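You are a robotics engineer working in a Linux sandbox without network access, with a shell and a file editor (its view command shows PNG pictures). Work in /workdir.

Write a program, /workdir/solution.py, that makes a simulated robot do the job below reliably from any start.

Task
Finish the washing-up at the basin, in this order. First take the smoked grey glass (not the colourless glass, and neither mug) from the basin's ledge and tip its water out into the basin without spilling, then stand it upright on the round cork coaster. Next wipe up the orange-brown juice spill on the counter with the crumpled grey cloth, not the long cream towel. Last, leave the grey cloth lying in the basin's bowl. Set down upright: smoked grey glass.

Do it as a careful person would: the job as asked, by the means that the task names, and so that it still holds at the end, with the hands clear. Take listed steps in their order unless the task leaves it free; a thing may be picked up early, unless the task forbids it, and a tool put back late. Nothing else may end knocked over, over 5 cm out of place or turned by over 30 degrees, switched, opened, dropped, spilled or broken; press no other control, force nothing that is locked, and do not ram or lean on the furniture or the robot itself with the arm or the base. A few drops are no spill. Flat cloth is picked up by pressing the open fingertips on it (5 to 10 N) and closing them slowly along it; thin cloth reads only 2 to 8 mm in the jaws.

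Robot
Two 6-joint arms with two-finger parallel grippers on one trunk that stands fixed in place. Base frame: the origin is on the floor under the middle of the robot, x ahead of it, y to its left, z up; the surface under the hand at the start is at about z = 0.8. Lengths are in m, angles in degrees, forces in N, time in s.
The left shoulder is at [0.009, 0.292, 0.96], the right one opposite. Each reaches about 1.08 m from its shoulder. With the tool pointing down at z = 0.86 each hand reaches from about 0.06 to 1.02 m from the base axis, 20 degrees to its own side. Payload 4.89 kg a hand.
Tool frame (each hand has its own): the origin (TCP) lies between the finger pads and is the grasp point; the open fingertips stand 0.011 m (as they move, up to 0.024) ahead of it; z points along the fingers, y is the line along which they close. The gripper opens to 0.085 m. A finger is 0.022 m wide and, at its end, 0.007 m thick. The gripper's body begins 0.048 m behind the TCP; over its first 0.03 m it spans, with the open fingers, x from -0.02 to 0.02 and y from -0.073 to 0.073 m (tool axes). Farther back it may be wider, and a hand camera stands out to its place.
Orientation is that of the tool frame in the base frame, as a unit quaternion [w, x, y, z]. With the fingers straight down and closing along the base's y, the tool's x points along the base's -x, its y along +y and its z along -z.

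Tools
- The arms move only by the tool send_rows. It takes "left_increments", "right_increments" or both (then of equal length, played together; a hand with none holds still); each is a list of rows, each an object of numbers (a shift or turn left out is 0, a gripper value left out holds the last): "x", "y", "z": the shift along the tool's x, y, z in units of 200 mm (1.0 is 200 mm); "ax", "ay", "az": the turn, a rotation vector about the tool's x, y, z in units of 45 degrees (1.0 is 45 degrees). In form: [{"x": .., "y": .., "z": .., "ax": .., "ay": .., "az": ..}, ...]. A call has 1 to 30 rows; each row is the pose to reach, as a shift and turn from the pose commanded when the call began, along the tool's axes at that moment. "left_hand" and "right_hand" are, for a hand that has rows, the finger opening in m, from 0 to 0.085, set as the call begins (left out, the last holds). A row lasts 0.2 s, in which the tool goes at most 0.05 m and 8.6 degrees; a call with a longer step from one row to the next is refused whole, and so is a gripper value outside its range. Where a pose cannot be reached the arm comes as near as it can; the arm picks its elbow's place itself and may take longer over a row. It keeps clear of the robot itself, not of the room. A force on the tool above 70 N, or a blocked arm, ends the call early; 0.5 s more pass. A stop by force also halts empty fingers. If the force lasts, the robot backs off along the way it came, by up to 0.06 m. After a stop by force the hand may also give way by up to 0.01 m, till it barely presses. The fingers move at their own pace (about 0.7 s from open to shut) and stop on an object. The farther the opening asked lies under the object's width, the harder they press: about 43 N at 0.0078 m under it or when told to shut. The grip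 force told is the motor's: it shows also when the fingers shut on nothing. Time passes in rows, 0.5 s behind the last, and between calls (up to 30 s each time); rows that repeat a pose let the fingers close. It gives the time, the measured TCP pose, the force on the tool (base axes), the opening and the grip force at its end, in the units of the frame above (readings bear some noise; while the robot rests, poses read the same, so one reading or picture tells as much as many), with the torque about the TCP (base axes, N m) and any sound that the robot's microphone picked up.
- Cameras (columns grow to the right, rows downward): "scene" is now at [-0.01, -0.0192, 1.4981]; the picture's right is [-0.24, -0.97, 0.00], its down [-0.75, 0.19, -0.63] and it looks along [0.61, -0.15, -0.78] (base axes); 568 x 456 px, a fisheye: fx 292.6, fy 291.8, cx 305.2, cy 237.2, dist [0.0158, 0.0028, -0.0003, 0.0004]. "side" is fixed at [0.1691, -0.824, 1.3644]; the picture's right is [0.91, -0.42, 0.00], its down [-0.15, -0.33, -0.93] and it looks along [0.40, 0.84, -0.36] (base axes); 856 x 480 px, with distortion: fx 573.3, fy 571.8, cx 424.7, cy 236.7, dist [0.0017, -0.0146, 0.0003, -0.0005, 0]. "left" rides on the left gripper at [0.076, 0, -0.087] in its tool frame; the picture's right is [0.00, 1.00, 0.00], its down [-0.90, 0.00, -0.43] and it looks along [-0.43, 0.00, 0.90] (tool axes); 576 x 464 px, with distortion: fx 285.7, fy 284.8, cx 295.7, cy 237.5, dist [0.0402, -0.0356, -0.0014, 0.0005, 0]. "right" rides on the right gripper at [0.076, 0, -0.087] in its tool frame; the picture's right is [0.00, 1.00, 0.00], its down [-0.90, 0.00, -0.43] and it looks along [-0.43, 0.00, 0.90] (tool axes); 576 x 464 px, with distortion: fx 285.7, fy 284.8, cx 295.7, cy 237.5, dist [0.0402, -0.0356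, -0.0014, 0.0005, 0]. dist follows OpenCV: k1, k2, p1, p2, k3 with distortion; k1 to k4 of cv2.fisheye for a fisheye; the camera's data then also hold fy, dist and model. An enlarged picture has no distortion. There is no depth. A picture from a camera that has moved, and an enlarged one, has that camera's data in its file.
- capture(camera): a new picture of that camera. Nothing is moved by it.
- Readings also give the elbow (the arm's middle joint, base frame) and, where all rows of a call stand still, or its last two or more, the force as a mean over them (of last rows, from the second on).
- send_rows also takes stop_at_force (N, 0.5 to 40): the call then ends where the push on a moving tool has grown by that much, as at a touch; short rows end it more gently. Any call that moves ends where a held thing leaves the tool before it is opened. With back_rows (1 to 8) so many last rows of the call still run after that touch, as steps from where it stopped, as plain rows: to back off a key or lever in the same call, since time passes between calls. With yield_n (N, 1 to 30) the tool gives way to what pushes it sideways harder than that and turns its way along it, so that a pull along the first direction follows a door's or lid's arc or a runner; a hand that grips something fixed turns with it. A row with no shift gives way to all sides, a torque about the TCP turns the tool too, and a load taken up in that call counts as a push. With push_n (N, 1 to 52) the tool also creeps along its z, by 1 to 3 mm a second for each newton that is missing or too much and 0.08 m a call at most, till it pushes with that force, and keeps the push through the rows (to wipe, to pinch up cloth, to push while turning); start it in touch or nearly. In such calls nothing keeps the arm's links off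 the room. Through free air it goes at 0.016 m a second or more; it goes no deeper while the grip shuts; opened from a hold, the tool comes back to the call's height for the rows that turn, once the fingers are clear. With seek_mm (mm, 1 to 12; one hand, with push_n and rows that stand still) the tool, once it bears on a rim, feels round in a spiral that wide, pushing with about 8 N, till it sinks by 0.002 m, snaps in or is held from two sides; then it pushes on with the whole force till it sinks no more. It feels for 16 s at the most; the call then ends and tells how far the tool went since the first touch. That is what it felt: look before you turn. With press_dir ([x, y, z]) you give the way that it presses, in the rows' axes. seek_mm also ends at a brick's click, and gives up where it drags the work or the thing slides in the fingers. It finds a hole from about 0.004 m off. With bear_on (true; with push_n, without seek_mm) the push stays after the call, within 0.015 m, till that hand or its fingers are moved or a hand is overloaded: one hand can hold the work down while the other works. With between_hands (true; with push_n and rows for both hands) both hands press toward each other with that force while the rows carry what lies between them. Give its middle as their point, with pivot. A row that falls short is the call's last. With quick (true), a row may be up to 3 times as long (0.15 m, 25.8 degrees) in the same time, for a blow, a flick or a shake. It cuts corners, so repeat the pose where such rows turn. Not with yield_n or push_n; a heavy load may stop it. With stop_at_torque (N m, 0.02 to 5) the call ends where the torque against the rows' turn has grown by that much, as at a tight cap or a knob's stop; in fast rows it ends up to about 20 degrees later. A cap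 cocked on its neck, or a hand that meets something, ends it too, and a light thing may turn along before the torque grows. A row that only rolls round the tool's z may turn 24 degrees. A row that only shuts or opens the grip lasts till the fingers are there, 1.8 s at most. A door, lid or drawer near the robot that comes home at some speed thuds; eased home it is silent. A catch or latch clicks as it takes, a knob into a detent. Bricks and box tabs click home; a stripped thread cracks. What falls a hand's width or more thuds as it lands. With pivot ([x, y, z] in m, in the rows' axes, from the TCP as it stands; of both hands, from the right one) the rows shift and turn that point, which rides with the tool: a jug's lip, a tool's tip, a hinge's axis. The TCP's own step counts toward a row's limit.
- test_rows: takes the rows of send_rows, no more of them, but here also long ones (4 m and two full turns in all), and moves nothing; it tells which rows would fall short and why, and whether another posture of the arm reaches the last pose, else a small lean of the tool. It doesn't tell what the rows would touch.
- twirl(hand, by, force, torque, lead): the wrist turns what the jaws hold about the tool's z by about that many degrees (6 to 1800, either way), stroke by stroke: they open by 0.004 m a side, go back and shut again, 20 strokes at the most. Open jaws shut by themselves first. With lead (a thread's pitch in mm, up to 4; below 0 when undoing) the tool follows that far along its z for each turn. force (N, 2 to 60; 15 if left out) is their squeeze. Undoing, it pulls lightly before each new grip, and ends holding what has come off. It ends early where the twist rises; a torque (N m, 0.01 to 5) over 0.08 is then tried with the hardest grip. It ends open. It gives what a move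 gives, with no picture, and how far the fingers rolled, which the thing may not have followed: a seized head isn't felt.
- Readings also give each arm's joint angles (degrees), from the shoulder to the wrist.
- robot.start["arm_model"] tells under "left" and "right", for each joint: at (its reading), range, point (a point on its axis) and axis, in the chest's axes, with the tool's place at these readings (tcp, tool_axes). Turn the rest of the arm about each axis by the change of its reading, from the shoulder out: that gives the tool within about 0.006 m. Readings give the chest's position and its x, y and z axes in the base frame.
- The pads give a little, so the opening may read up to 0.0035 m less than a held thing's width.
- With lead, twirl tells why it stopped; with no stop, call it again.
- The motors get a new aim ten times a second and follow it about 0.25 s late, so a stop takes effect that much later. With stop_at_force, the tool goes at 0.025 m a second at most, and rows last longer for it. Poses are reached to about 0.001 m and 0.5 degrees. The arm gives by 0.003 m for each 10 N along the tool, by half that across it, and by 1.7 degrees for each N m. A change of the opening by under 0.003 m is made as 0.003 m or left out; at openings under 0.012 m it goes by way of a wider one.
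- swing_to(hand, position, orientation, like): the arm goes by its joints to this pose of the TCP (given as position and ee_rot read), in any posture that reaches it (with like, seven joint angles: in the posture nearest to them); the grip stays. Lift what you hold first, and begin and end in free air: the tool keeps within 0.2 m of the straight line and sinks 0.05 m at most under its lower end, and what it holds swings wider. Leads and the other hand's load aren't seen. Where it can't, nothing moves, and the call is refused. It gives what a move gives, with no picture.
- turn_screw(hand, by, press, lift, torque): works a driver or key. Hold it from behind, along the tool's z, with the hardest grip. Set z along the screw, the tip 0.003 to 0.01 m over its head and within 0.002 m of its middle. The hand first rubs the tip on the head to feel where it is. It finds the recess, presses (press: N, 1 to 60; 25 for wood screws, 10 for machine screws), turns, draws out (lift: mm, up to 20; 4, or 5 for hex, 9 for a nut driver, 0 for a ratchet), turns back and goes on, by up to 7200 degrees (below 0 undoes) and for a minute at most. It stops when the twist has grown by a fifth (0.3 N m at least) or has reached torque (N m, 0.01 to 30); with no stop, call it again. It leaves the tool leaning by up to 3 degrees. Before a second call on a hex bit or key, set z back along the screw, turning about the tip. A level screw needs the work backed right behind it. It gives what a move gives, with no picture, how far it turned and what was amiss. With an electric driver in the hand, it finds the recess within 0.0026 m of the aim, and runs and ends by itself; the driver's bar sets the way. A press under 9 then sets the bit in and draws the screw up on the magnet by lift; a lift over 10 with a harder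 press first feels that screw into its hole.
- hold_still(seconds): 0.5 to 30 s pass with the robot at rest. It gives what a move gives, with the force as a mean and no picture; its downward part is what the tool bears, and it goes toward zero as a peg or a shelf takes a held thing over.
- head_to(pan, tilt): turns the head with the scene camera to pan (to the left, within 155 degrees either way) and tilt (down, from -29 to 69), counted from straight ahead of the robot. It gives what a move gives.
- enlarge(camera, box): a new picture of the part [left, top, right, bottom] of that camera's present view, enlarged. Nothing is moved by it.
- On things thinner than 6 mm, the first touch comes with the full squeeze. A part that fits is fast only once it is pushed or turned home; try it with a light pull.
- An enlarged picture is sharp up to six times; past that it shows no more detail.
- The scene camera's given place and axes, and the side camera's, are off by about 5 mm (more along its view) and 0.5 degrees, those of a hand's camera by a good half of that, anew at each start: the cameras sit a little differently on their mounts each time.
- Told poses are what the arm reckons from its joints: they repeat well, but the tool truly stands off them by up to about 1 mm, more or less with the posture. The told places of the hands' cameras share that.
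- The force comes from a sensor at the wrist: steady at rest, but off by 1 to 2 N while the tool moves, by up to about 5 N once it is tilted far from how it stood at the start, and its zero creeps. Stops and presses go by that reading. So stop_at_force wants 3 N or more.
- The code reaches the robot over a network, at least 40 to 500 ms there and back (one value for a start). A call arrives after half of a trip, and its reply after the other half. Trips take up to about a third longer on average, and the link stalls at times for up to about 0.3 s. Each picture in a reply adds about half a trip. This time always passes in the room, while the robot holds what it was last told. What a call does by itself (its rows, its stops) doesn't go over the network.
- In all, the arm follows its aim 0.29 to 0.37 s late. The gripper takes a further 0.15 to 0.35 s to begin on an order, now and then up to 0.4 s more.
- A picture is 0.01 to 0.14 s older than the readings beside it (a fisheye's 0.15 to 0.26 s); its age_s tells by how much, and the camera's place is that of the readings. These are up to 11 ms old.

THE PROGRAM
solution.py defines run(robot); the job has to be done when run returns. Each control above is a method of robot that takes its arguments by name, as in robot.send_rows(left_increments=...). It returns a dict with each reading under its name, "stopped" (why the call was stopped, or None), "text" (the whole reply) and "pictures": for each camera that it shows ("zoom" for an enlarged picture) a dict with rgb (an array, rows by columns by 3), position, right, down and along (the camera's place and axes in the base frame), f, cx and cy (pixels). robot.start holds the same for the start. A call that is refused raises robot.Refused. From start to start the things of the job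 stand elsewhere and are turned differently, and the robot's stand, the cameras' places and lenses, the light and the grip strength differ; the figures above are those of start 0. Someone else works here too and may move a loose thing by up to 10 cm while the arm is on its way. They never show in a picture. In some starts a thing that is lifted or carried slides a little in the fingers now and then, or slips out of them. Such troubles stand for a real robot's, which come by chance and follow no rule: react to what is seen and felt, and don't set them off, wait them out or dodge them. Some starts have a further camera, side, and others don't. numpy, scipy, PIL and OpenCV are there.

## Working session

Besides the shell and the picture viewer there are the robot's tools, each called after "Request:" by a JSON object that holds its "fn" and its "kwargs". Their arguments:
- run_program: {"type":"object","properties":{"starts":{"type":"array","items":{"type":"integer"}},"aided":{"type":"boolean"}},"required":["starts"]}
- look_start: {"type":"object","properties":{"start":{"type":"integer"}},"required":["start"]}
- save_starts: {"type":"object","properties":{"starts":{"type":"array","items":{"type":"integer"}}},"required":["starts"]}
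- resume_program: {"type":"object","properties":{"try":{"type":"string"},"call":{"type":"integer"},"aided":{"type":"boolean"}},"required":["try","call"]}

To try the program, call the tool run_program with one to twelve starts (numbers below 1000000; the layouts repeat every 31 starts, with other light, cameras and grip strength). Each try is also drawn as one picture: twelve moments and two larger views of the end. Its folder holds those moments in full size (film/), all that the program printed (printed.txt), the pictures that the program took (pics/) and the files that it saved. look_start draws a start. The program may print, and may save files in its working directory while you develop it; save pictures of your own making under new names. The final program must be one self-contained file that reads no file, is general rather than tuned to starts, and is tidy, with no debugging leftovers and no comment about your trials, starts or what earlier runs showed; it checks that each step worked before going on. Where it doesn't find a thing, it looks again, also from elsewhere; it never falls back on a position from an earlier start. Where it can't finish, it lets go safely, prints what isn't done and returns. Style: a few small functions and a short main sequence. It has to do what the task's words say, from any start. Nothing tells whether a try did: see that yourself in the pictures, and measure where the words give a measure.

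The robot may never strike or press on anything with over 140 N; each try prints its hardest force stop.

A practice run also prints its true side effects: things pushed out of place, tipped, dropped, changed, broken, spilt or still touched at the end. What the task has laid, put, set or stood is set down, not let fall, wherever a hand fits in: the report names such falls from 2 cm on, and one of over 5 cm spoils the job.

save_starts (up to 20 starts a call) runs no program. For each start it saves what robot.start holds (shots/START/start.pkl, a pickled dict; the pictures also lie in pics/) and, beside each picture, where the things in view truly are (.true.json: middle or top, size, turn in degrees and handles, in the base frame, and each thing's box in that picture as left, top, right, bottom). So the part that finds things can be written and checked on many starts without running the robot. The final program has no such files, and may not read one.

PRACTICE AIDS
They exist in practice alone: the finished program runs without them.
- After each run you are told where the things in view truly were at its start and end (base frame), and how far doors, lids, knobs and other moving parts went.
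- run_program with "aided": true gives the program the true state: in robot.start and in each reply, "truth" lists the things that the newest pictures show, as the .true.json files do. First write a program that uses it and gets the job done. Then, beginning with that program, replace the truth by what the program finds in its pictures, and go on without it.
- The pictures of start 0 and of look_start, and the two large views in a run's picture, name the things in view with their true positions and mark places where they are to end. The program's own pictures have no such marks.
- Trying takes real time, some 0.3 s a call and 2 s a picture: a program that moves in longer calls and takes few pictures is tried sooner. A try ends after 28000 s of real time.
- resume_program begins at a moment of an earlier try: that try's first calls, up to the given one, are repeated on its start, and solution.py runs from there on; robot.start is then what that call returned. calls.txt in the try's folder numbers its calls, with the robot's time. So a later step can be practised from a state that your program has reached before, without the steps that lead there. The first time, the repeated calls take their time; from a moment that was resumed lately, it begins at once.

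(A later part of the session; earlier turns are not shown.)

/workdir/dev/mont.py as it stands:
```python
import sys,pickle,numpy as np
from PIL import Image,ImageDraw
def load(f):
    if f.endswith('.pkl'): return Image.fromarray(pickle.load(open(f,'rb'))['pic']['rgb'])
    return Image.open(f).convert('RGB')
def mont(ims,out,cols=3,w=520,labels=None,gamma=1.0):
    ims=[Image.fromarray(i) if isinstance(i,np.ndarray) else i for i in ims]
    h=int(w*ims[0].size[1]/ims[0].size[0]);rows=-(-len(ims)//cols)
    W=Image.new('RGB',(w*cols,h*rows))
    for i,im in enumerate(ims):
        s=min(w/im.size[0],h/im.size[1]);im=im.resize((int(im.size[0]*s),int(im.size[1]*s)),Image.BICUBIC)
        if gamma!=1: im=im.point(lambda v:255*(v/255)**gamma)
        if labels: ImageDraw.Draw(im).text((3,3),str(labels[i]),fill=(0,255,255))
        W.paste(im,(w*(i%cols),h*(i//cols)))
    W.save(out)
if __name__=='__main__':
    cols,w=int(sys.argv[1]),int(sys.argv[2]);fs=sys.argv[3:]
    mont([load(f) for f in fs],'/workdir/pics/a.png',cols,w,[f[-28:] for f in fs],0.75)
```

Request:
{"fn": "run_program", "kwargs": {"starts": [1,4,5,9,13,14,16,18,26,7,11,27], "aided": true}}

```text
start 1: the program crashed; ended at 69 s after 37 calls; force stops 0; side effects: smoked glass is still touched; picture: runs/005_start1/film.png
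truly, at the start (base frame, m): smoked glass middle [1.004, -0.025, 0.966], turned -90.0 degrees; basin middle [0.831, 0.15, 0.861], turned -90.0 degrees; coaster middle [0.279, 0.306, 0.803], turned -27.0 degrees; cleaning cloth middle [0.685, -0.232, 0.815], its own corners [[0.628, -0.224, 0.822], [0.712, -0.246, 0.834], [0.746, -0.163, 0.804], [0.665, -0.157, 0.813]], 41% lying open; basin bowl top [0.795, 0.15, 0.828], turned -90.0 degrees
truly, at the end (base frame, m): smoked glass middle [0.296, 0.301, 1.001], turned -42.0 degrees; basin middle [0.831, 0.15, 0.861], turned -90.0 degrees; coaster middle [0.279, 0.306, 0.803], turned -27.0 degrees; cleaning cloth middle [0.685, -0.232, 0.815], its own corners [[0.628, -0.224, 0.822], [0.712, -0.246, 0.834], [0.746, -0.163, 0.804], [0.665, -0.157, 0.813]], 41% lying open; basin bowl top [0.795, 0.15, 0.828], turned -90.0 degrees
truly, parts that move: dish soap pump slides from 0 (shut) to 14 (open) mm: -0 at the start, -0 to -0 on the way, -0 at the end; hand wash pump slides from 0 (shut) to 14 (open) mm: -0 at the start, -0 to -0 on the way, -0 at the end; tap heat collar turns from -45 (shut) to 45 (open) degrees: -33 at the start, -33 to -33 on the way, -33 at the end; tap lever turns from 0 (shut) to 24 (open) degrees: -0 at the start, -0 to -0 on the way, -0 at the end; pop-up plug slides from 0 (shut) to 11 (open) mm: -0 at the start, -0 to -0 on the way, -0 at the end
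c t 25.2 [1.0016, -0.026, 0.9728] F [-2.7, -2.1, -1.6] T [0.11, -0.2, 0.16] gap 0.0852 0.0 [12.9, 65.6, 0.0, 30.5, 0.9, -80.5, -1.0] None None
   h0 inhand [-7.  1.  4.] tilt 0 gap 0.0756 26.1 [-2.29, -1.73, -1.76] 
   h1 inhand [-7.  1.  4.] tilt 1 gap 0.0756 25.9 [-2.06, -1.7, -4.3] 
   h2 inhand [-7.  1.  5.] tilt 0 gap 0.0756 25.9 [-2.18, -1.93, -4.12] 
   h3 inhand [-7. -1.  5.] tilt 119 gap 0.0756 25.6 [-2.2, -1.55, -3.59] 
   h4 inhand [-7.  2.  4.] tilt 0 gap 0.0756 25.8 [-2.01, -1.92, -3.28] 
   h5 inhand [-6.  1.  4.] tilt 0 gap 0.0756 25.3 None 
   l1 inhand [-7.  1.  4.] tilt 0 gap 0.0756 25.3 None 
Traceback (most recent call last):
  File "solution.py", line 119, in run
    b.move('right', [(C - [0, 0, 0.01], R2)], step=0.003, stop_at_force=4); upd(b, 'h6')
    ~~~~~~^^^^^^^^^^^^^^^^^^^^^^^^^^^^^^^^^^^^^^^^^^^^^^^^^^^^^^^^^^^^^^^^
  File "solution.py", line 40, in move
    out = s.call('send_rows', **{h + '_increments': rows}, **k)
  File "solution.py", line 21, in call
    out = getattr(s.r, name)(**k)
Refused: row 1 steps farther than a row can; nothing moved

start 4: the program ran to its end; ended at 100 s after 49 calls; force stops 0; side effects: none; picture: runs/005_start4/film.png
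truly, at the start (base frame, m): smoked glass middle [0.997, -0.115, 0.966], turned 167.0 degrees; basin middle [0.831, 0.1, 0.861], turned -90.0 degrees; coaster middle [0.335, 0.181, 0.803], turned 178.0 degrees; cleaning cloth middle [0.685, -0.282, 0.815], its own corners [[0.628, -0.274, 0.822], [0.712, -0.296, 0.834], [0.746, -0.213, 0.804], [0.665, -0.207, 0.813]], 41% lying open; basin bowl top [0.795, 0.1, 0.828], turned -90.0 degrees
truly, at the end (base frame, m): smoked glass middle [0.336, 0.182, 0.85], turned -142.0 degrees; basin middle [0.831, 0.1, 0.861], turned -90.0 degrees; coaster middle [0.335, 0.181, 0.803], turned 178.0 degrees; cleaning cloth middle [0.685, -0.282, 0.815], its own corners [[0.628, -0.274, 0.822], [0.712, -0.296, 0.834], [0.746, -0.213, 0.804], [0.665, -0.207, 0.813]], 41% lying open; basin bowl top [0.795, 0.1, 0.828], turned -90.0 degrees; dish soap bottle middle [0.841, -0.512, 0.874], turned -152.0 degrees; dish soap pump middle [0.839, -0.508, 0.968], slid to -0.0 (shut 0.0, open 0.014); tray middle [0.921, -0.455, 0.808], turned -90.0 degrees; top right vanity drawer middle [0.45, -0.354, 0.678], slid to 0.0 (shut 0.0, open 0.465); hand wash pump middle [0.961, -0.515, 0.968], slid to -0.0 (shut 0.0, open 0.014); hand wash bottle middle [0.969, -0.514, 0.874], turned -86.0 degrees; pop-up plug middle [0.84, 0.1, 0.839], slid to -0.0 (shut 0.0, open 0.011); second right vanity drawer middle [0.45, -0.354, 0.547], slid to 0.0 (shut 0.0, open 0.465); mug middle [0.979, 0.026, 0.966], turned 164.0 degrees
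truly, parts that move: dish soap pump slides from 0 (shut) to 14 (open) mm: -0 at the start, -0 to -0 on the way, -0 at the end; tap heat collar turns from -45 (shut) to 45 (open) degrees: -33 at the start, -33 to -33 on the way, -33 at the end; tap lever turns from 0 (shut) to 24 (open) degrees: -0 at the start, -0 to -0 on the way, -0 at the end; pop-up plug slides from 0 (shut) to 11 (open) mm: -0 at the start, -0 to -0 on the way, -0 at the end; hand wash pump slides from 0 (shut) to 14 (open) mm: -0 at the start, -0 to -0 on the way, -0 at the end; top right vanity drawer slides from 0 (shut) to 465 (open) mm: 0 at the start, 0 to 0 on the way, 0 at the end; second right vanity drawer slides from 0 (shut) to 465 (open) mm: 0 at the start, 0 to 0 on the way, 0 at the end
c t 27.3 [0.9946, -0.1165, 0.9715] F [-1.1, 2.2, 1.1] T [-0.06, 0.16, -0.37] gap 0.0853 0.0 [7.7, 57.4, 0.0, 46.9, 9.3, -80.1, -1.0] None None
   h0 inhand [-6.  1.  4.] tilt 0 gap 0.0748 40.7 [-0.84, 1.9, 1.39] 
   h1 inhand [-6.  1.  3.] tilt 0 gap 0.0748 40.5 [-0.15, 1.93, -1.37] 
   h2 inhand [-5.  1.  3.] tilt 1 gap 0.0741 37.8 [-0.21, 1.86, -1.53] 
   h3 inhand [-7. -1.  4.] tilt 119 gap 0.0741 37.0 [-0.44, 1.86, -0.89] 
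   h4 inhand [-5.  1.  4.] tilt 0 gap 0.0741 37.3 [-0.13, 1.5, -0.63] 
   h5 inhand [-6.  1.  4.] tilt 0 gap 0.0741 37.6 [0.67, 2.75, -1.38] 
   l1 inhand [-6.  1.  4.] tilt 0 gap 0.0741 37.6 [0.67, 2.75, -1.38] 
   h6 inhand [-5.  0.  4.] tilt 0 gap 0.0741 37.2 None stopped in row 13 (right hand): the force on the tool changed by as much as was asked; the commanded pose now lies on the row's line, as far along as the tool got

start 5: the program ran to its end; ended at 78 s after 49 calls; force stops 0; side effects: none; picture: runs/005_start5/film.png
truly, at the start (base frame, m): smoked glass middle [0.999, -0.055, 0.966], turned -39.0 degrees; basin middle [0.831, 0.15, 0.861], turned -90.0 degrees; coaster middle [0.272, 0.21, 0.803], turned 163.0 degrees; cleaning cloth middle [0.685, -0.232, 0.815], its own corners [[0.628, -0.224, 0.822], [0.712, -0.246, 0.834], [0.746, -0.163, 0.804], [0.665, -0.157, 0.813]], 41% lying open; basin bowl top [0.795, 0.15, 0.828], turned -90.0 degrees
truly, at the end (base frame, m): smoked glass middle [0.273, 0.21, 0.85], turned 11.0 degrees; basin middle [0.831, 0.15, 0.861], turned -90.0 degrees; coaster middle [0.272, 0.21, 0.803], turned 163.0 degrees; cleaning cloth middle [0.685, -0.232, 0.815], its own corners [[0.628, -0.224, 0.822], [0.712, -0.246, 0.834], [0.746, -0.163, 0.804], [0.665, -0.157, 0.813]], 41% lying open; basin bowl top [0.795, 0.15, 0.828], turned -90.0 degrees; dish soap bottle middle [0.841, -0.462, 0.874], turned -152.0 degrees; dish soap pump middle [0.839, -0.458, 0.968], slid to -0.0 (shut 0.0, open 0.014); tray middle [0.921, -0.405, 0.808], turned -90.0 degrees; top right vanity drawer middle [0.45, -0.304, 0.678], slid to 0.0 (shut 0.0, open 0.465); hand wash bottle middle [0.969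, -0.464, 0.874], turned -86.0 degrees; pop-up plug middle [0.84, 0.15, 0.839], slid to -0.0 (shut 0.0, open 0.011); second right vanity drawer middle [0.45, -0.304, 0.547], slid to 0.0 (shut 0.0, open 0.465); mug middle [0.979, 0.076, 0.966], turned 164.0 degrees
truly, parts that move: dish soap pump slides from 0 (shut) to 14 (open) mm: -0 at the start, -0 to -0 on the way, -0 at the end; hand wash pump slides from 0 (shut) to 14 (open) mm: -0 at the start, -0 to -0 on the way, -0 at the end; tap heat collar turns from -45 (shut) to 45 (open) degrees: -33 at the start, -33 to -33 on the way, -33 at the end; tap lever turns from 0 (shut) to 24 (open) degrees: -0 at the start, -0 to -0 on the way, -0 at the end; pop-up plug slides from 0 (shut) to 11 (open) mm: -0 at the start, -0 to -0 on the way, -0 at the end; top right vanity drawer slides from 0 (shut) to 465 (open) mm: 0 at the start, 0 to 0 on the way, 0 at the end; second right vanity drawer slides from 0 (shut) to 465 (open) mm: 0 at the start, 0 to 0 on the way, 0 at the end
c t 20.7 [0.997, -0.0563, 0.9722] F [-1.2, 2.0, -2.1] T [0.05, -0.27, -0.4] gap 0.0851 0.0 [11.1, 61.8, 0.0, 38.1, 4.8, -79.8, -0.7] None None
   h0 inhand [-6. -0.  3.] tilt 0 gap 0.0756 31.6 [-1.31, 1.96, -2.2] 
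   h1 inhand [-6. -0.  3.] tilt 0 gap 0.0756 31.3 [-0.94, 2.16, -4.76] 
   h2 inhand [-7.  0.  4.] tilt 0 gap 0.0756 31.9 [-0.78, 1.37, -4.62] 
   h3 inhand [-7. -0.  3.] tilt 119 gap 0.0756 31.0 [-1.35, 1.9, -3.88] 
   h4 inhand [-7. -0.  3.] tilt 0 gap 0.0756 31.0 [-0.8, 2.11, -3.51] 
   h5 inhand [-6.  0.  3.] tilt 0 gap 0.0756 31.2 [-0.72, 1.4, -1.2] 
   l1 inhand [-6.  0.  3.] tilt 0 gap 0.0756 31.2 [-0.72, 1.4, -1.2] 
   h6 inhand [-6.  0.  4.] tilt 0 gap 0.0756 31.6 None stopped in row 13 (right hand): the force on the tool changed by as much as was asked; the commanded pose now lies on the row's line, as far along as the tool got

start 9: the program crashed; ended at 63 s after 37 calls; force stops 0; side effects: smoked glass is still touched; picture: runs/005_start9/film.png
truly, at the start (base frame, m): smoked glass middle [0.983, -0.008, 0.966], turned -81.0 degrees; basin middle [0.831, 0.2, 0.861], turned -90.0 degrees; coaster middle [0.308, 0.352, 0.803], turned -109.0 degrees; cleaning cloth middle [0.685, -0.182, 0.815], its own corners [[0.628, -0.174, 0.822], [0.712, -0.196, 0.834], [0.746, -0.113, 0.804], [0.665, -0.107, 0.813]], 41% lying open; basin bowl top [0.795, 0.2, 0.828], turned -90.0 degrees
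truly, at the end (base frame, m): smoked glass middle [0.316, 0.348, 1.0], turned -34.0 degrees; basin middle [0.831, 0.2, 0.861], turned -90.0 degrees; coaster middle [0.308, 0.352, 0.803], turned -109.0 degrees; cleaning cloth middle [0.685, -0.182, 0.815], its own corners [[0.628, -0.174, 0.822], [0.712, -0.196, 0.834], [0.746, -0.113, 0.804], [0.665, -0.107, 0.813]], 41% lying open; basin bowl top [0.795, 0.2, 0.828], turned -90.0 degrees
truly, parts that move: dish soap pump slides from 0 (shut) to 14 (open) mm: -0 at the start, -0 to -0 on the way, -0 at the end; hand wash pump slides from 0 (shut) to 14 (open) mm: -0 at the start, -0 to -0 on the way, -0 at the end; tap heat collar turns from -45 (shut) to 45 (open) degrees: -33 at the start, -33 to -33 on the way, -33 at the end; pop-up plug slides from 0 (shut) to 11 (open) mm: -0 at the start, -0 to -0 on the way, -0 at the end; tap lever turns from 0 (shut) to 24 (open) degrees: -0 at the start, -0 to -0 on the way, -0 at the end
c t 22.6 [0.98, -0.0089, 0.973] F [-2.7, 1.0, -5.6] T [0.3, -0.81, -0.32] gap 0.0851 0.0 [13.9, 62.4, 0.0, 36.8, 4.1, -79.5, -1.1] None None
   h0 inhand [-6. -0.  3.] tilt 0 gap 0.0745 22.9 [-2.76, 0.37, -5.58] 
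   h1 inhand [-7. -0.  4.] tilt 0 gap 0.0745 22.8 [-2.63, 1.2, -8.29] 
   h2 inhand [-7. -0.  3.] tilt 1 gap 0.0745 22.7 [-2.79, 1.2, -8.65] 
   h3 inhand [-6.  0.  4.] tilt 119 gap 0.0745 21.9 [-2.8, 1.22, -7.64] 
   h4 inhand [-7. -1.  4.] tilt 0 gap 0.0745 22.8 [-2.63, 1.16, -7.93] 
   h5 inhand [-6. -0.  3.] tilt 0 gap 0.0745 22.5 None 
   l1 inhand [-6. -0.  3.] tilt 0 gap 0.0745 22.5 None 
Traceback (most recent call last):
  File "solution.py", line 119, in run
    b.move('right', [(C - [0, 0, 0.01], R2)], step=0.003, stop_at_force=4); upd(b, 'h6')
    ~~~~~~^^^^^^^^^^^^^^^^^^^^^^^^^^^^^^^^^^^^^^^^^^^^^^^^^^^^^^^^^^^^^^^^
  File "solution.py", line 40, in move
    out = s.call('send_rows', **{h + '_increments': rows}, **k)
  File "solution.py", line 21, in call
    out = getattr(s.r, name)(**k)
Refused: row 1 steps farther than a row can; nothing moved

start 13: the program ran to its end; ended at 82 s after 49 calls; force stops 0; side effects: none; picture: runs/005_start13/film.png
truly, at the start (base frame, m): smoked glass middle [1.004, -0.025, 0.966], turned -90.0 degrees; basin middle [0.831, 0.15, 0.861], turned -90.0 degrees; coaster middle [0.457, 0.037, 0.803], turned -137.0 degrees; cleaning cloth middle [0.685, -0.232, 0.815], its own corners [[0.628, -0.224, 0.822], [0.712, -0.246, 0.834], [0.746, -0.163, 0.804], [0.665, -0.157, 0.813]], 41% lying open; basin bowl top [0.795, 0.15, 0.828], turned -90.0 degrees
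truly, at the end (base frame, m): smoked glass middle [0.456, 0.037, 0.85], turned -59.0 degrees; basin middle [0.831, 0.15, 0.861], turned -90.0 degrees; coaster middle [0.457, 0.037, 0.803], turned -137.0 degrees; cleaning cloth middle [0.685, -0.232, 0.815], its own corners [[0.628, -0.224, 0.822], [0.712, -0.246, 0.834], [0.746, -0.163, 0.804], [0.665, -0.157, 0.813]], 41% lying open; basin bowl top [0.795, 0.15, 0.828], turned -90.0 degrees; dish soap bottle middle [0.841, -0.462, 0.874], turned -152.0 degrees; dish soap pump middle [0.839, -0.458, 0.968], slid to -0.0 (shut 0.0, open 0.014); tray middle [0.921, -0.405, 0.808], turned -90.0 degrees; top right vanity drawer middle [0.45, -0.304, 0.678], slid to 0.0 (shut 0.0, open 0.465); hand wash pump middle [0.961, -0.465, 0.968], slid to -0.0 (shut 0.0, open 0.014); hand wash bottle middle [0.969, -0.464, 0.874], turned -86.0 degrees; pop-up plug middle [0.84, 0.15, 0.839], slid to -0.0 (shut 0.0, open 0.011); second right vanity drawer middle [0.45, -0.304, 0.547], slid to 0.0 (shut 0.0, open 0.465); mug middle [0.979, 0.076, 0.966], turned 164.0 degrees
truly, parts that move: dish soap pump slides from 0 (shut) to 14 (open) mm: -0 at the start, -0 to -0 on the way, -0 at the end; hand wash pump slides from 0 (shut) to 14 (open) mm: -0 at the start, -0 to -0 on the way, -0 at the end; tap heat collar turns from -45 (shut) to 45 (open) degrees: -33 at the start, -33 to -33 on the way, -33 at the end; tap lever turns from 0 (shut) to 24 (open) degrees: -0 at the start, -0 to -0 on the way, -0 at the end; pop-up plug slides from 0 (shut) to 11 (open) mm: -0 at the start, -0 to -0 on the way, -0 at the end; top right vanity drawer slides from 0 (shut) to 465 (open) mm: 0 at the start, 0 to 0 on the way, 0 at the end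; second right vanity drawer slides from 0 (shut) to 465 (open) mm: 0 at the start, 0 to 0 on the way, 0 at the end
c t 22.4 [1.0017, -0.0257, 0.9715] F [0.6, -2.1, -0.3] T [0.13, -0.02, 0.23] gap 0.0853 0.1 [12.8, 65.8, 0.0, 30.1, 0.6, -80.2, -0.8] None None
   h0 inhand [-5.  0.  3.] tilt 0 gap 0.0755 39.2 [0.53, -2.48, -0.24] 
   h1 inhand [-6.  1.  4.] tilt 0 gap 0.0755 39.6 [1.62, -1.93, -3.26] 
   h2 inhand [-5. -1.  3.] tilt 1 gap 0.0747 36.8 [1.1, -2.44, -2.74] 
   h3 inhand [-5. -0.  3.] tilt 119 gap 0.0747 36.7 [1.09, -1.74, -2.06] 
   h4 inhand [-5. -0.  3.] tilt 1 gap 0.0747 36.1 [1.73, -1.15, -2.68] 
   h5 inhand [-5.  0.  3.] tilt 1 gap 0.0747 36.5 [0.95, -1.28, -3.17] 
   l1 inhand [-5.  0.  3.] tilt 1 gap 0.0747 36.5 [0.95, -1.28, -3.17] 
   h6 inhand [-4. -0.  3.] tilt 1 gap 0.0747 36.5 None stopped in row 13 (right hand): the force on the tool changed by as much as was asked; the commanded pose now lies on the row's line, as far along as the tool got

start 14: the program ran to its end; ended at 81 s after 49 calls; force stops 0; side effects: none; picture: runs/005_start14/film.png
truly, at the start (base frame, m): smoked glass middle [0.965, -0.07, 0.966], turned 178.0 degrees; basin middle [0.831, 0.15, 0.861], turned -90.0 degrees; coaster middle [0.352, 0.364, 0.803], turned 151.0 degrees; cleaning cloth middle [0.685, -0.232, 0.815], its own corners [[0.628, -0.224, 0.822], [0.712, -0.246, 0.834], [0.746, -0.163, 0.804], [0.665, -0.157, 0.813]], 41% lying open; basin bowl top [0.795, 0.15, 0.828], turned -90.0 degrees
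truly, at the end (base frame, m): smoked glass middle [0.352, 0.365, 0.85], turned -133.0 degrees; basin middle [0.831, 0.15, 0.861], turned -90.0 degrees; coaster middle [0.352, 0.364, 0.803], turned 151.0 degrees; cleaning cloth middle [0.685, -0.232, 0.815], its own corners [[0.628, -0.224, 0.822], [0.712, -0.246, 0.834], [0.746, -0.163, 0.804], [0.665, -0.157, 0.813]], 41% lying open; basin bowl top [0.795, 0.15, 0.828], turned -90.0 degrees; dish soap bottle middle [0.841, -0.462, 0.874], turned -152.0 degrees; dish soap pump middle [0.839, -0.458, 0.968], slid to -0.0 (shut 0.0, open 0.014); tray middle [0.921, -0.405, 0.808], turned -90.0 degrees; top right vanity drawer middle [0.45, -0.304, 0.678], slid to 0.0 (shut 0.0, open 0.465); hand wash bottle middle [0.969, -0.464, 0.874], turned -86.0 degrees; pop-up plug middle [0.84, 0.15, 0.839], slid to -0.0 (shut 0.0, open 0.011); second right vanity drawer middle [0.45, -0.304, 0.547], slid to 0.0 (shut 0.0, open 0.465); mug middle [0.979, 0.076, 0.966], turned 164.0 degrees
truly, parts that move: dish soap pump slides from 0 (shut) to 14 (open) mm: -0 at the start, -0 to -0 on the way, -0 at the end; hand wash pump slides from 0 (shut) to 14 (open) mm: -0 at the start, -0 to -0 on the way, -0 at the end; pop-up plug slides from 0 (shut) to 11 (open) mm: -0 at the start, -0 to -0 on the way, -0 at the end; tap heat collar turns from -45 (shut) to 45 (open) degrees: -33 at the start, -33 to -33 on the way, -33 at the end; tap lever turns from 0 (shut) to 24 (open) degrees: -0 at the start, -0 to -0 on the way, -0 at the end; top right vanity drawer slides from 0 (shut) to 465 (open) mm: 0 at the start, 0 to 0 on the way, 0 at the end; second right vanity drawer slides from 0 (shut) to 465 (open) mm: 0 at the start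, 0 to 0 on the way, 0 at the end
c t 20.6 [0.9624, -0.0711, 0.9722] F [0.9, 0.7, 3.8] T [-0.15, 0.6, -0.07] gap 0.0851 0.1 [10.6, 54.7, 0.0, 52.1, 11.9, -79.8, -0.9] None None
   h0 inhand [-6. -0.  3.] tilt 0 gap 0.0745 30.8 [1.06, 0.68, 3.65] 
   h1 inhand [-6.  0.  3.] tilt 1 gap 0.0745 30.5 [1.63, 1.07, 1.38] 
   h2 inhand [-7. -0.  3.] tilt 0 gap 0.0745 30.7 [1.09, 0.83, 0.68] 
   h3 inhand [-6.  0.  4.] tilt 119 gap 0.0745 30.7 [1.18, 0.8, 1.72] 
   h4 inhand [-6. -0.  3.] tilt 0 gap 0.0745 30.8 [1.23, 1.18, 2.67] 
   h5 inhand [-6.  0.  4.] tilt 0 gap 0.0745 30.4 [2.02, 1.27, 2.4] 
   l1 inhand [-6. -1.  4.] tilt 0 gap 0.0745 30.4 [2.02, 1.27, 2.4] 
   h6 inhand [-6. -0.  4.] tilt 0 gap 0.0745 30.1 None stopped in row 14 (right hand): the force on the tool changed by as much as was asked; the commanded pose now lies on the row's line, as far along as the tool got

start 16: the program crashed; ended at 60 s after 37 calls; force stops 0; side effects: smoked glass is still touched; picture: runs/005_start16/film.png
truly, at the start (base frame, m): smoked glass middle [1.004, -0.025, 0.966], turned -90.0 degrees; basin middle [0.831, 0.15, 0.861], turned -90.0 degrees; coaster middle [0.326, 0.491, 0.803], turned 31.0 degrees; cleaning cloth middle [0.685, -0.232, 0.815], its own corners [[0.628, -0.224, 0.822], [0.712, -0.246, 0.834], [0.746, -0.163, 0.804], [0.665, -0.157, 0.813]], 41% lying open; basin bowl top [0.795, 0.15, 0.828], turned -90.0 degrees
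truly, at the end (base frame, m): smoked glass middle [0.344, 0.476, 1.006], turned -41.0 degrees; basin middle [0.831, 0.15, 0.861], turned -90.0 degrees; coaster middle [0.326, 0.491, 0.803], turned 31.0 degrees; cleaning cloth middle [0.685, -0.232, 0.815], its own corners [[0.628, -0.224, 0.822], [0.712, -0.246, 0.834], [0.746, -0.163, 0.804], [0.665, -0.157, 0.813]], 41% lying open; basin bowl top [0.795, 0.15, 0.828], turned -90.0 degrees; top left vanity drawer middle [0.45, 0.61, 0.678], slid to 0.0 (shut 0.0, open 0.465); hairbrush middle [0.576, 0.763, 0.82], turned -42.0 degrees
truly, parts that move: dish soap pump slides from 0 (shut) to 14 (open) mm: -0 at the start, -0 to -0 on the way, -0 at the end; hand wash pump slides from 0 (shut) to 14 (open) mm: -0 at the start, -0 to -0 on the way, -0 at the end; tap heat collar turns from -45 (shut) to 45 (open) degrees: -33 at the start, -33 to -33 on the way, -33 at the end; tap lever turns from 0 (shut) to 24 (open) degrees: -0 at the start, -0 to -0 on the way, -0 at the end; pop-up plug slides from 0 (shut) to 11 (open) mm: -0 at the start, -0 to -0 on the way, -0 at the end; top left vanity drawer slides from 0 (shut) to 465 (open) mm: 0 at the start, 0 to 0 on the way, 0 at the end
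c t 20.4 [1.001, -0.0259, 0.9725] F [-0.7, 2.8, 0.2] T [-0.17, -0.1, -0.35] gap 0.0853 0.1 [12.9, 65.5, 0.0, 30.8, 1.2, -80.4, -0.8] None None
   h0 inhand [-6.  0.  4.] tilt 0 gap 0.0755 33.1 [-0.96, 2.42, 0.35] 
   h1 inhand [-6.  0.  4.] tilt 0 gap 0.0755 33.6 [-0.3, 2.77, -2.45] 
   h2 inhand [-6. -0.  4.] tilt 0 gap 0.0755 33.7 [-0.49, 2.83, -2.23] 
   h3 inhand [-6.  0.  4.] tilt 119 gap 0.0755 33.0 [-0.22, 2.33, -1.09] 
   h4 inhand [-6.  0.  4.] tilt 0 gap 0.0755 33.1 [-0.4, 2.52, -1.45] 
   h5 inhand [-6.  0.  4.] tilt 0 gap 0.0755 32.9 None 
   l1 inhand [-7.  0.  4.] tilt 0 gap 0.0755 32.9 None 
Traceback (most recent call last):
  File "solution.py", line 119, in run
    b.move('right', [(C - [0, 0, 0.01], R2)], step=0.003, stop_at_force=4); upd(b, 'h6')
    ~~~~~~^^^^^^^^^^^^^^^^^^^^^^^^^^^^^^^^^^^^^^^^^^^^^^^^^^^^^^^^^^^^^^^^
  File "solution.py", line 40, in move
    out = s.call('send_rows', **{h + '_increments': rows}, **k)
  File "solution.py", line 21, in call
    out = getattr(s.r, name)(**k)
Refused: row 1 steps farther than a row can; nothing moved

start 18: the program ran to its end; ended at 82 s after 49 calls; force stops 0; side effects: none; picture: runs/005_start18/film.png
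truly, at the start (base frame, m): smoked glass middle [1.004, 0.025, 0.966], turned -90.0 degrees; basin middle [0.831, 0.2, 0.861], turned -90.0 degrees; coaster middle [0.385, 0.125, 0.803], turned 2.0 degrees; cleaning cloth middle [0.685, -0.182, 0.815], its own corners [[0.628, -0.174, 0.822], [0.712, -0.196, 0.834], [0.746, -0.113, 0.804], [0.665, -0.107, 0.813]], 41% lying open; basin bowl top [0.795, 0.2, 0.828], turned -90.0 degrees; dish soap pump middle [0.839, -0.408, 0.968], slid to -0.0 (shut 0.0, open 0.014)
truly, at the end (base frame, m): smoked glass middle [0.385, 0.126, 0.85], turned -56.0 degrees; basin middle [0.831, 0.2, 0.861], turned -90.0 degrees; coaster middle [0.385, 0.125, 0.803], turned 2.0 degrees; cleaning cloth middle [0.685, -0.182, 0.815], its own corners [[0.628, -0.174, 0.822], [0.712, -0.196, 0.834], [0.746, -0.113, 0.804], [0.665, -0.107, 0.813]], 41% lying open; basin bowl top [0.795, 0.2, 0.828], turned -90.0 degrees; dish soap bottle middle [0.841, -0.412, 0.874], turned -152.0 degrees; dish soap pump middle [0.839, -0.408, 0.968], slid to -0.0 (shut 0.0, open 0.014); tray middle [0.921, -0.355, 0.808], turned -90.0 degrees; top right vanity drawer middle [0.45, -0.254, 0.678], slid to 0.0 (shut 0.0, open 0.465); hand wash bottle middle [0.969, -0.414, 0.874], turned -86.0 degrees; pop-up plug middle [0.84, 0.2, 0.839], slid to -0.0 (shut 0.0, open 0.011); second right vanity drawer middle [0.45, -0.254, 0.547], slid to 0.0 (shut 0.0, open 0.465); mug middle [0.979, 0.126, 0.966], turned 164.0 degrees
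truly, parts that move: dish soap pump slides from 0 (shut) to 14 (open) mm: -0 at the start, -0 to -0 on the way, -0 at the end; hand wash pump slides from 0 (shut) to 14 (open) mm: -0 at the start, -0 to -0 on the way, -0 at the end; tap heat collar turns from -45 (shut) to 45 (open) degrees: -33 at the start, -33 to -33 on the way, -33 at the end; tap lever turns from 0 (shut) to 24 (open) degrees: -0 at the start, -0 to -0 on the way, -0 at the end; pop-up plug slides from 0 (shut) to 11 (open) mm: -0 at the start, -0 to -0 on the way, -0 at the end; top right vanity drawer slides from 0 (shut) to 465 (open) mm: 0 at the start, 0 to 0 on the way, 0 at the end; second right vanity drawer slides from 0 (shut) to 465 (open) mm: 0 at the start, 0 to 0 on the way, 0 at the end
c t 22.1 [1.0013, 0.0243, 0.9722] F [3.0, -0.3, -0.1] T [0.15, -0.02, 0.32] gap 0.0853 0.1 [15.6, 72.4, 0.0, 17.0, -5.6, -80.3, -0.7] None None
   h0 inhand [-6.  0.  4.] tilt 0 gap 0.0756 29.6 [2.83, -0.57, -0.12] 
   h1 inhand [-6.  0.  4.] tilt 0 gap 0.0756 29.6 [2.89, -0.41, -2.46] 
   h2 inhand [-6.  0.  3.] tilt 0 gap 0.0756 29.6 [2.91, -0.54, -2.45] 
   h3 inhand [-6. -0.  4.] tilt 120 gap 0.0756 29.2 [3.17, -0.14, -1.35] 
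   h4 inhand [-6. -0.  4.] tilt 0 gap 0.0756 29.1 [2.21, 0.0, -1.37] 
   h5 inhand [-7.  0.  4.] tilt 0 gap 0.0756 29.6 [1.92, 0.15, -1.17] 
   l1 inhand [-7.  0.  4.] tilt 0 gap 0.0756 29.6 [1.92, 0.15, -1.17] 
   h6 inhand [-6.  0.  4.] tilt 0 gap 0.0756 29.2 None stopped in row 13 (right hand): the force on the tool changed by as much as was asked; the commanded pose now lies on the row's line, as far along as the tool got

start 26: the program crashed; ended at 9 s after 9 calls; force stops 0; side effects: none; picture: runs/005_start26/film.png
truly, at the start (base frame, m): smoked glass middle [1.026, -0.096, 0.966], turned -12.0 degrees; basin middle [0.881, 0.1, 0.861], turned -90.0 degrees; coaster middle [0.508, 0.395, 0.803], turned 52.0 degrees; cleaning cloth middle [0.735, -0.282, 0.815], its own corners [[0.678, -0.274, 0.822], [0.762, -0.296, 0.834], [0.796, -0.213, 0.804], [0.715, -0.207, 0.813]], 41% lying open; basin bowl top [0.845, 0.1, 0.828], turned -90.0 degrees
truly, at the end (base frame, m): smoked glass middle [1.026, -0.096, 0.966], turned -12.0 degrees; basin middle [0.881, 0.1, 0.861], turned -90.0 degrees; coaster middle [0.508, 0.395, 0.803], turned 52.0 degrees; cleaning cloth middle [0.735, -0.282, 0.815], its own corners [[0.678, -0.274, 0.822], [0.762, -0.296, 0.834], [0.796, -0.213, 0.804], [0.715, -0.207, 0.813]], 41% lying open; basin bowl top [0.845, 0.1, 0.828], turned -90.0 degrees; dish soap pump middle [0.889, -0.508, 0.968], slid to -0.0 (shut 0.0, open 0.014)
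truly, parts that move: dish soap pump slides from 0 (shut) to 14 (open) mm: -0 at the start, -0 to -0 on the way, -0 at the end
Traceback (most recent call last):
  File "solution.py", line 99, in run
    b.call('swing_to', hand='right', position=[0.6, -0.3, 1.15], orientation=quat(side(20, 15)), like=[0, 0, 0, 95, -10, -70, -5])
    ~~~~~~^^^^^^^^^^^^^^^^^^^^^^^^^^^^^^^^^^^^^^^^^^^^^^^^^^^^^^^^^^^^^^^^^^^^^^^^^^^^^^^^^^^^^^^^^^^^^^^^^^^^^^^^^^^^^^^^^^^^^^^^
  File "solution.py", line 21, in call
    out = getattr(s.r, name)(**k)
Refused: it found no way there; nothing moved

start 7: the program ran to its end; ended at 84 s after 49 calls; force stops 0; side effects: none; picture: runs/005_start7/film.png
truly, at the start (base frame, m): smoked glass middle [1.004, -0.075, 0.966], turned -90.0 degrees; basin middle [0.831, 0.1, 0.861], turned -90.0 degrees; coaster middle [0.413, 0.366, 0.803], turned -120.0 degrees; cleaning cloth middle [0.685, -0.282, 0.815], its own corners [[0.628, -0.274, 0.822], [0.712, -0.296, 0.834], [0.746, -0.213, 0.804], [0.665, -0.207, 0.813]], 41% lying open; basin bowl top [0.795, 0.1, 0.828], turned -90.0 degrees
truly, at the end (base frame, m): smoked glass middle [0.414, 0.366, 0.85], turned -45.0 degrees; basin middle [0.831, 0.1, 0.861], turned -90.0 degrees; coaster middle [0.413, 0.366, 0.803], turned -120.0 degrees; cleaning cloth middle [0.685, -0.282, 0.815], its own corners [[0.628, -0.274, 0.822], [0.712, -0.296, 0.834], [0.746, -0.213, 0.804], [0.665, -0.207, 0.813]], 41% lying open; basin bowl top [0.795, 0.1, 0.828], turned -90.0 degrees; dish soap bottle middle [0.841, -0.512, 0.874], turned -152.0 degrees; dish soap pump middle [0.839, -0.508, 0.968], slid to -0.0 (shut 0.0, open 0.014); tray middle [0.921, -0.455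, 0.808], turned -90.0 degrees; top right vanity drawer middle [0.45, -0.354, 0.678], slid to 0.0 (shut 0.0, open 0.465); hand wash pump middle [0.961, -0.515, 0.968], slid to -0.0 (shut 0.0, open 0.014); hand wash bottle middle [0.969, -0.514, 0.874], turned -86.0 degrees; pop-up plug middle [0.84, 0.1, 0.839], slid to -0.0 (shut 0.0, open 0.011); second right vanity drawer middle [0.45, -0.354, 0.547], slid to 0.0 (shut 0.0, open 0.465); mug middle [0.979, 0.026, 0.966], turned 164.0 degrees
truly, parts that move: dish soap pump slides from 0 (shut) to 14 (open) mm: -0 at the start, -0 to -0 on the way, -0 at the end; tap heat collar turns from -45 (shut) to 45 (open) degrees: -33 at the start, -33 to -33 on the way, -33 at the end; tap lever turns from 0 (shut) to 24 (open) degrees: -0 at the start, -0 to -0 on the way, -0 at the end; pop-up plug slides from 0 (shut) to 11 (open) mm: -0 at the start, -0 to -0 on the way, -0 at the end; hand wash pump slides from 0 (shut) to 14 (open) mm: -0 at the start, -0 to -0 on the way, -0 at the end; second left vanity drawer slides from 0 (shut) to 465 (open) mm: 0 at the start, 0 to 0 on the way, 0 at the end; top right vanity drawer slides from 0 (shut) to 465 (open) mm: 0 at the start, 0 to 0 on the way, 0 at the end; second right vanity drawer slides from 0 (shut) to 465 (open) mm: 0 at the start, 0 to 0 on the way, 0 at the end
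c t 21.5 [1.0017, -0.076, 0.9722] F [-1.3, -0.1, 0.7] T [-0.09, -0.08, -0.07] gap 0.0853 0.0 [9.9, 61.3, 0.0, 39.1, 5.2, -80.0, -0.8] None None
   h0 inhand [-6.  1.  4.] tilt 0 gap 0.0752 29.3 [-1.3, -0.35, 0.36] 
   h1 inhand [-6.  1.  4.] tilt 0 gap 0.0752 29.4 [-0.44, 0.28, -2.21] 
   h2 inhand [-7.  1.  4.] tilt 0 gap 0.0752 29.6 [-0.88, 0.02, -1.68] 
   h3 inhand [-6. -2.  4.] tilt 119 gap 0.0752 29.3 [-0.62, 0.32, -1.09] 
   h4 inhand [-7.  1.  4.] tilt 0 gap 0.0752 29.6 [0.16, -0.34, -1.17] 
   h5 inhand [-6.  1.  4.] tilt 0 gap 0.0752 29.2 [-0.34, 0.3, -2.72] 
   l1 inhand [-6.  1.  4.] tilt 0 gap 0.0752 29.2 [-0.34, 0.3, -2.72] 
   h6 inhand [-6.  1.  4.] tilt 0 gap 0.0752 29.2 None stopped in row 14 (right hand): the force on the tool changed by as much as was asked; the commanded pose now lies on the row's line, as far along as the tool got

start 11: the program ran to its end; ended at 87 s after 49 calls; force stops 0; side effects: none; picture: runs/005_start11/film.png
truly, at the start (base frame, m): smoked glass middle [0.978, -0.062, 0.966], turned -18.0 degrees; basin middle [0.831, 0.15, 0.861], turned -90.0 degrees; coaster middle [0.353, 0.111, 0.803], turned -178.0 degrees; cleaning cloth middle [0.685, -0.232, 0.815], its own corners [[0.628, -0.224, 0.822], [0.712, -0.246, 0.834], [0.746, -0.163, 0.804], [0.665, -0.157, 0.813]], 41% lying open; basin bowl top [0.795, 0.15, 0.828], turned -90.0 degrees
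truly, at the end (base frame, m): smoked glass middle [0.354, 0.11, 0.85], turned 10.0 degrees; basin middle [0.831, 0.15, 0.861], turned -90.0 degrees; coaster middle [0.353, 0.111, 0.803], turned -178.0 degrees; cleaning cloth middle [0.685, -0.232, 0.815], its own corners [[0.628, -0.224, 0.822], [0.712, -0.246, 0.834], [0.746, -0.163, 0.804], [0.665, -0.157, 0.813]], 41% lying open; basin bowl top [0.795, 0.15, 0.828], turned -90.0 degrees; dish soap bottle middle [0.841, -0.462, 0.874], turned -152.0 degrees; dish soap pump middle [0.839, -0.458, 0.968], slid to -0.0 (shut 0.0, open 0.014); tray middle [0.921, -0.405, 0.808], turned -90.0 degrees; top right vanity drawer middle [0.45, -0.304, 0.678], slid to 0.0 (shut 0.0, open 0.465); hand wash pump middle [0.961, -0.465, 0.968], slid to -0.0 (shut 0.0, open 0.014); hand wash bottle middle [0.969, -0.464, 0.874], turned -86.0 degrees; pop-up plug middle [0.84, 0.15, 0.839], slid to -0.0 (shut 0.0, open 0.011); second right vanity drawer middle [0.45, -0.304, 0.547], slid to 0.0 (shut 0.0, open 0.465); mug middle [0.979, 0.076, 0.966], turned 164.0 degrees
truly, parts that move: dish soap pump slides from 0 (shut) to 14 (open) mm: -0 at the start, -0 to -0 on the way, -0 at the end; hand wash pump slides from 0 (shut) to 14 (open) mm: -0 at the start, -0 to -0 on the way, -0 at the end; tap heat collar turns from -45 (shut) to 45 (open) degrees: -33 at the start, -33 to -33 on the way, -33 at the end; pop-up plug slides from 0 (shut) to 11 (open) mm: -0 at the start, -0 to -0 on the way, -0 at the end; tap lever turns from 0 (shut) to 24 (open) degrees: -0 at the start, -0 to -0 on the way, -0 at the end; top right vanity drawer slides from 0 (shut) to 465 (open) mm: 0 at the start, 0 to 0 on the way, 0 at the end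; second right vanity drawer slides from 0 (shut) to 465 (open) mm: 0 at the start, 0 to 0 on the way, 0 at the end
c t 24.7 [0.9756, -0.0633, 0.9713] F [2.9, 1.0, 5.2] T [-0.31, 0.81, 0.07] gap 0.085 0.0 [10.9, 57.5, 0.0, 46.7, 9.1, -79.8, -0.5] None None
   h0 inhand [-5. -0.  3.] tilt 0 gap 0.0757 25.0 [2.96, 0.92, 5.42] 
   h1 inhand [-6.  0.  3.] tilt 1 gap 0.0757 24.7 [2.82, 0.78, 2.85] 
   h2 inhand [-5.  0.  3.] tilt 1 gap 0.0749 23.2 [2.95, 0.62, 3.31] 
   h3 inhand [-5. -0.  3.] tilt 119 gap 0.0749 23.7 [2.74, 1.03, 3.8] 
   h4 inhand [-5. -0.  3.] tilt 1 gap 0.0749 23.1 [2.93, 0.6, 3.54] 
   h5 inhand [-4. -0.  2.] tilt 1 gap 0.0733 19.7 [1.85, 0.22, 2.57] 
   l1 inhand [-4. -0.  2.] tilt 1 gap 0.0733 19.7 [1.85, 0.22, 2.57] 
   h6 inhand [-4.  0.  3.] tilt 1 gap 0.0733 19.3 None stopped in row 14 (right hand): the force on the tool changed by as much as was asked; the commanded pose now lies on the row's line, as far along as the tool got

start 27: the program ran to its end; ended at 82 s after 49 calls; force stops 0; side effects: none; picture: runs/005_start27/film.png
truly, at the start (base frame, m): smoked glass middle [1.004, 0.025, 0.966], turned -90.0 degrees; basin middle [0.831, 0.2, 0.861], turned -90.0 degrees; coaster middle [0.338, 0.339, 0.803], turned 161.0 degrees; cleaning cloth middle [0.685, -0.182, 0.815], its own corners [[0.628, -0.174, 0.822], [0.712, -0.196, 0.834], [0.746, -0.113, 0.804], [0.665, -0.107, 0.813]], 41% lying open; basin bowl top [0.795, 0.2, 0.828], turned -90.0 degrees
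truly, at the end (base frame, m): smoked glass middle [0.338, 0.339, 0.85], turned -45.0 degrees; basin middle [0.831, 0.2, 0.861], turned -90.0 degrees; coaster middle [0.338, 0.339, 0.803], turned 161.0 degrees; cleaning cloth middle [0.685, -0.182, 0.815], its own corners [[0.628, -0.174, 0.822], [0.712, -0.196, 0.834], [0.746, -0.113, 0.804], [0.665, -0.107, 0.813]], 41% lying open; basin bowl top [0.795, 0.2, 0.828], turned -90.0 degrees; dish soap bottle middle [0.841, -0.412, 0.874], turned -152.0 degrees; dish soap pump middle [0.839, -0.408, 0.968], slid to -0.0 (shut 0.0, open 0.014); tray middle [0.921, -0.355, 0.808], turned -90.0 degrees; top right vanity drawer middle [0.45, -0.254, 0.678], slid to 0.0 (shut 0.0, open 0.465); hand wash pump middle [0.961, -0.415, 0.968], slid to -0.0 (shut 0.0, open 0.014); hand wash bottle middle [0.969, -0.414, 0.874], turned -86.0 degrees; pop-up plug middle [0.84, 0.2, 0.839], slid to -0.0 (shut 0.0, open 0.011); second right vanity drawer middle [0.45, -0.254, 0.547], slid to 0.0 (shut 0.0, open 0.465); mug middle [0.979, 0.126, 0.966], turned 164.0 degrees
truly, parts that move: dish soap pump slides from 0 (shut) to 14 (open) mm: -0 at the start, -0 to -0 on the way, -0 at the end; hand wash pump slides from 0 (shut) to 14 (open) mm: -0 at the start, -0 to -0 on the way, -0 at the end; tap heat collar turns from -45 (shut) to 45 (open) degrees: -33 at the start, -33 to -33 on the way, -33 at the end; tap lever turns from 0 (shut) to 24 (open) degrees: -0 at the start, -0 to -0 on the way, -0 at the end; pop-up plug slides from 0 (shut) to 11 (open) mm: -0 at the start, -0 to -0 on the way, -0 at the end; top right vanity drawer slides from 0 (shut) to 465 (open) mm: 0 at the start, 0 to 0 on the way, 0 at the end;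 second right vanity drawer slides from 0 (shut) to 465 (open) mm: 0 at the start, 0 to 0 on the way, 0 at the end
c t 22.5 [1.0016, 0.0243, 0.972] F [2.6, 1.0, 0.0] T [0.14, 0.07, 0.1] gap 0.0852 0.0 [15.6, 72.9, 0.0, 15.9, -6.5, -80.3, -0.8] None None
   h0 inhand [-6.  0.  3.] tilt 0 gap 0.0757 28.6 [3.07, 1.18, 2.61] 
   h1 inhand [-7.  0.  2.] tilt 0 gap 0.0757 28.4 [3.01, 1.49, -2.76] 
   h2 inhand [-7.  0.  3.] tilt 0 gap 0.0757 28.7 [2.98, 0.98, -2.68] 
   h3 inhand [-8.  1.  3.] tilt 119 gap 0.0757 28.4 [2.66, 1.52, -1.82] 
   h4 inhand [-6.  0.  3.] tilt 0 gap 0.0757 28.3 [3.08, 1.5, -2.03] 
   h5 inhand [-7.  0.  4.] tilt 0 gap 0.0757 28.3 [4.13, 1.32, -1.15] 
   l1 inhand [-7.  0.  4.] tilt 0 gap 0.0757 28.3 [4.13, 1.32, -1.15] 
   h6 inhand [-6. -0.  3.] tilt 0 gap 0.0757 28.4 None stopped in row 14 (right hand): the force on the tool changed by as much as was asked; the commanded pose now lies on the row's line, as far along as the tool got
```

```bash
cd /workdir; grep -H MOVED runs/005*/printed.txt; sed -n 30,38p runs/005_start1/calls.txt | cut -c1-250; python3 - <<'E'
import pickle
for s in (1,9,16):
    d=pickle.load(open(f'runs/005_start{s}/h5.pkl','rb'))['state']
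    print(s,[l for l in d['text'].split('\n') if 'force' not in l and 'torque' not in l and 'chest' not in l])
E
python3 dev/mont.py 3 500 runs/005_start1/film/11*.png runs/005_start1/l1.pkl runs/005_start16/film/11*.png runs/005_start26/s0.pkl runs/005_start26/film/11*.png runs/005_start9/film/11*.png
```

```text
30 58.4 s send_rows
31 61.1 s hold_still
32 61.4 s capture
33 66.5 s send_rows
34 66.7 s capture
35 67.1 s capture
36 68.5 s send_rows
1 ['t: 66.5', 'left_position: [0.3093, 0.4559, 1.2498]', 'left_ee_rot: [0.0, 0.0, 1.0, 0.0]', 'left_finger_gap: 0.0852', 'left_joint angles: [-40.3, -33.7, 0.0, 96.6, 62.9, 90.0, -40.3]', 'left_elbow: [-0.115, 0.2619, 1.3141]', 'right_position: [0.2934, 0.2979, 1.0108]', 'right_ee_rot: [-0.395, 0.598, 0.432, 0.547]', 'right_finger_gap: 0.0756', 'right_joint angles: [57.0, 24.6, 0.0, 98.6, 28.0, -75.3, -1.3]', 'right_elbow: [0.1508, -0.2678, 1.3459]', 'right hand out of reach, approached as far as the arm can: row 20 (row 20: the arm would meet the other arm; short by 0.016 m and 1.0 degrees)', "right joints allow a turn about the tool's z of: [170.0, -60.0]", 'head pan, tilt: [0.0, 45.0]']
9 ['t: 61.3', 'left_position: [0.3391, 0.5015, 1.2503]', 'left_ee_rot: [-0.002, 0.0, 1.0, 0.0]', 'left_finger_gap: 0.0851', 'left_joint angles: [-43.6, -28.1, 0.0, 94.4, 66.2, 90.2, -43.7]', 'left_elbow: [-0.0801, 0.277, 1.335]', 'right_position: [0.3153, 0.3452, 1.0105]', 'right_ee_rot: [-0.396, 0.599, 0.428, 0.549]', 'right_finger_gap: 0.0745', 'right_joint angles: [57.9, 30.8, 0.0, 88.9, 24.8, -76.7, -0.9]', 'right_elbow: [0.17, -0.2321, 1.325]', 'right hand out of reach, approached as far as the arm can: row 19 (row 19: the arm would meet the other arm; short by 0.01 m and 1.0 degrees)', "right joints allow a turn about the tool's z of: [170.0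, -50.0]", 'head pan, tilt: [0.0, 44.9]']
16 ['t: 58.3', 'left_position: [0.3555, 0.6414, 1.2504]', 'left_ee_rot: [0.0, -0.001, 1.0, 0.001]', 'left_finger_gap: 0.0853', 'left_joint angles: [-58.0, -17.4, 0.0, 88.5, 71.2, 90.1, -58.0]', 'left_elbow: [-0.0009, 0.309, 1.366]', 'right_position: [0.3428, 0.4727, 1.0142]', 'right_ee_rot: [-0.398, 0.599, 0.431, 0.545]', 'right_finger_gap: 0.0755', 'right_joint angles: [61.5, 47.9, 0.0, 58.4, 11.1, -79.6, -0.6]', 'right_elbow: [0.204, -0.14, 1.2451]', 'right hand out of reach, approached as far as the arm can: row 22 (row 22: the arm would meet the other arm; short by 0.023 m and 2.0 degrees)', "right joints allow a turn about the tool's z of: [50.0, -30.0]", 'head pan, tilt: [0.0, 45.0]']
```

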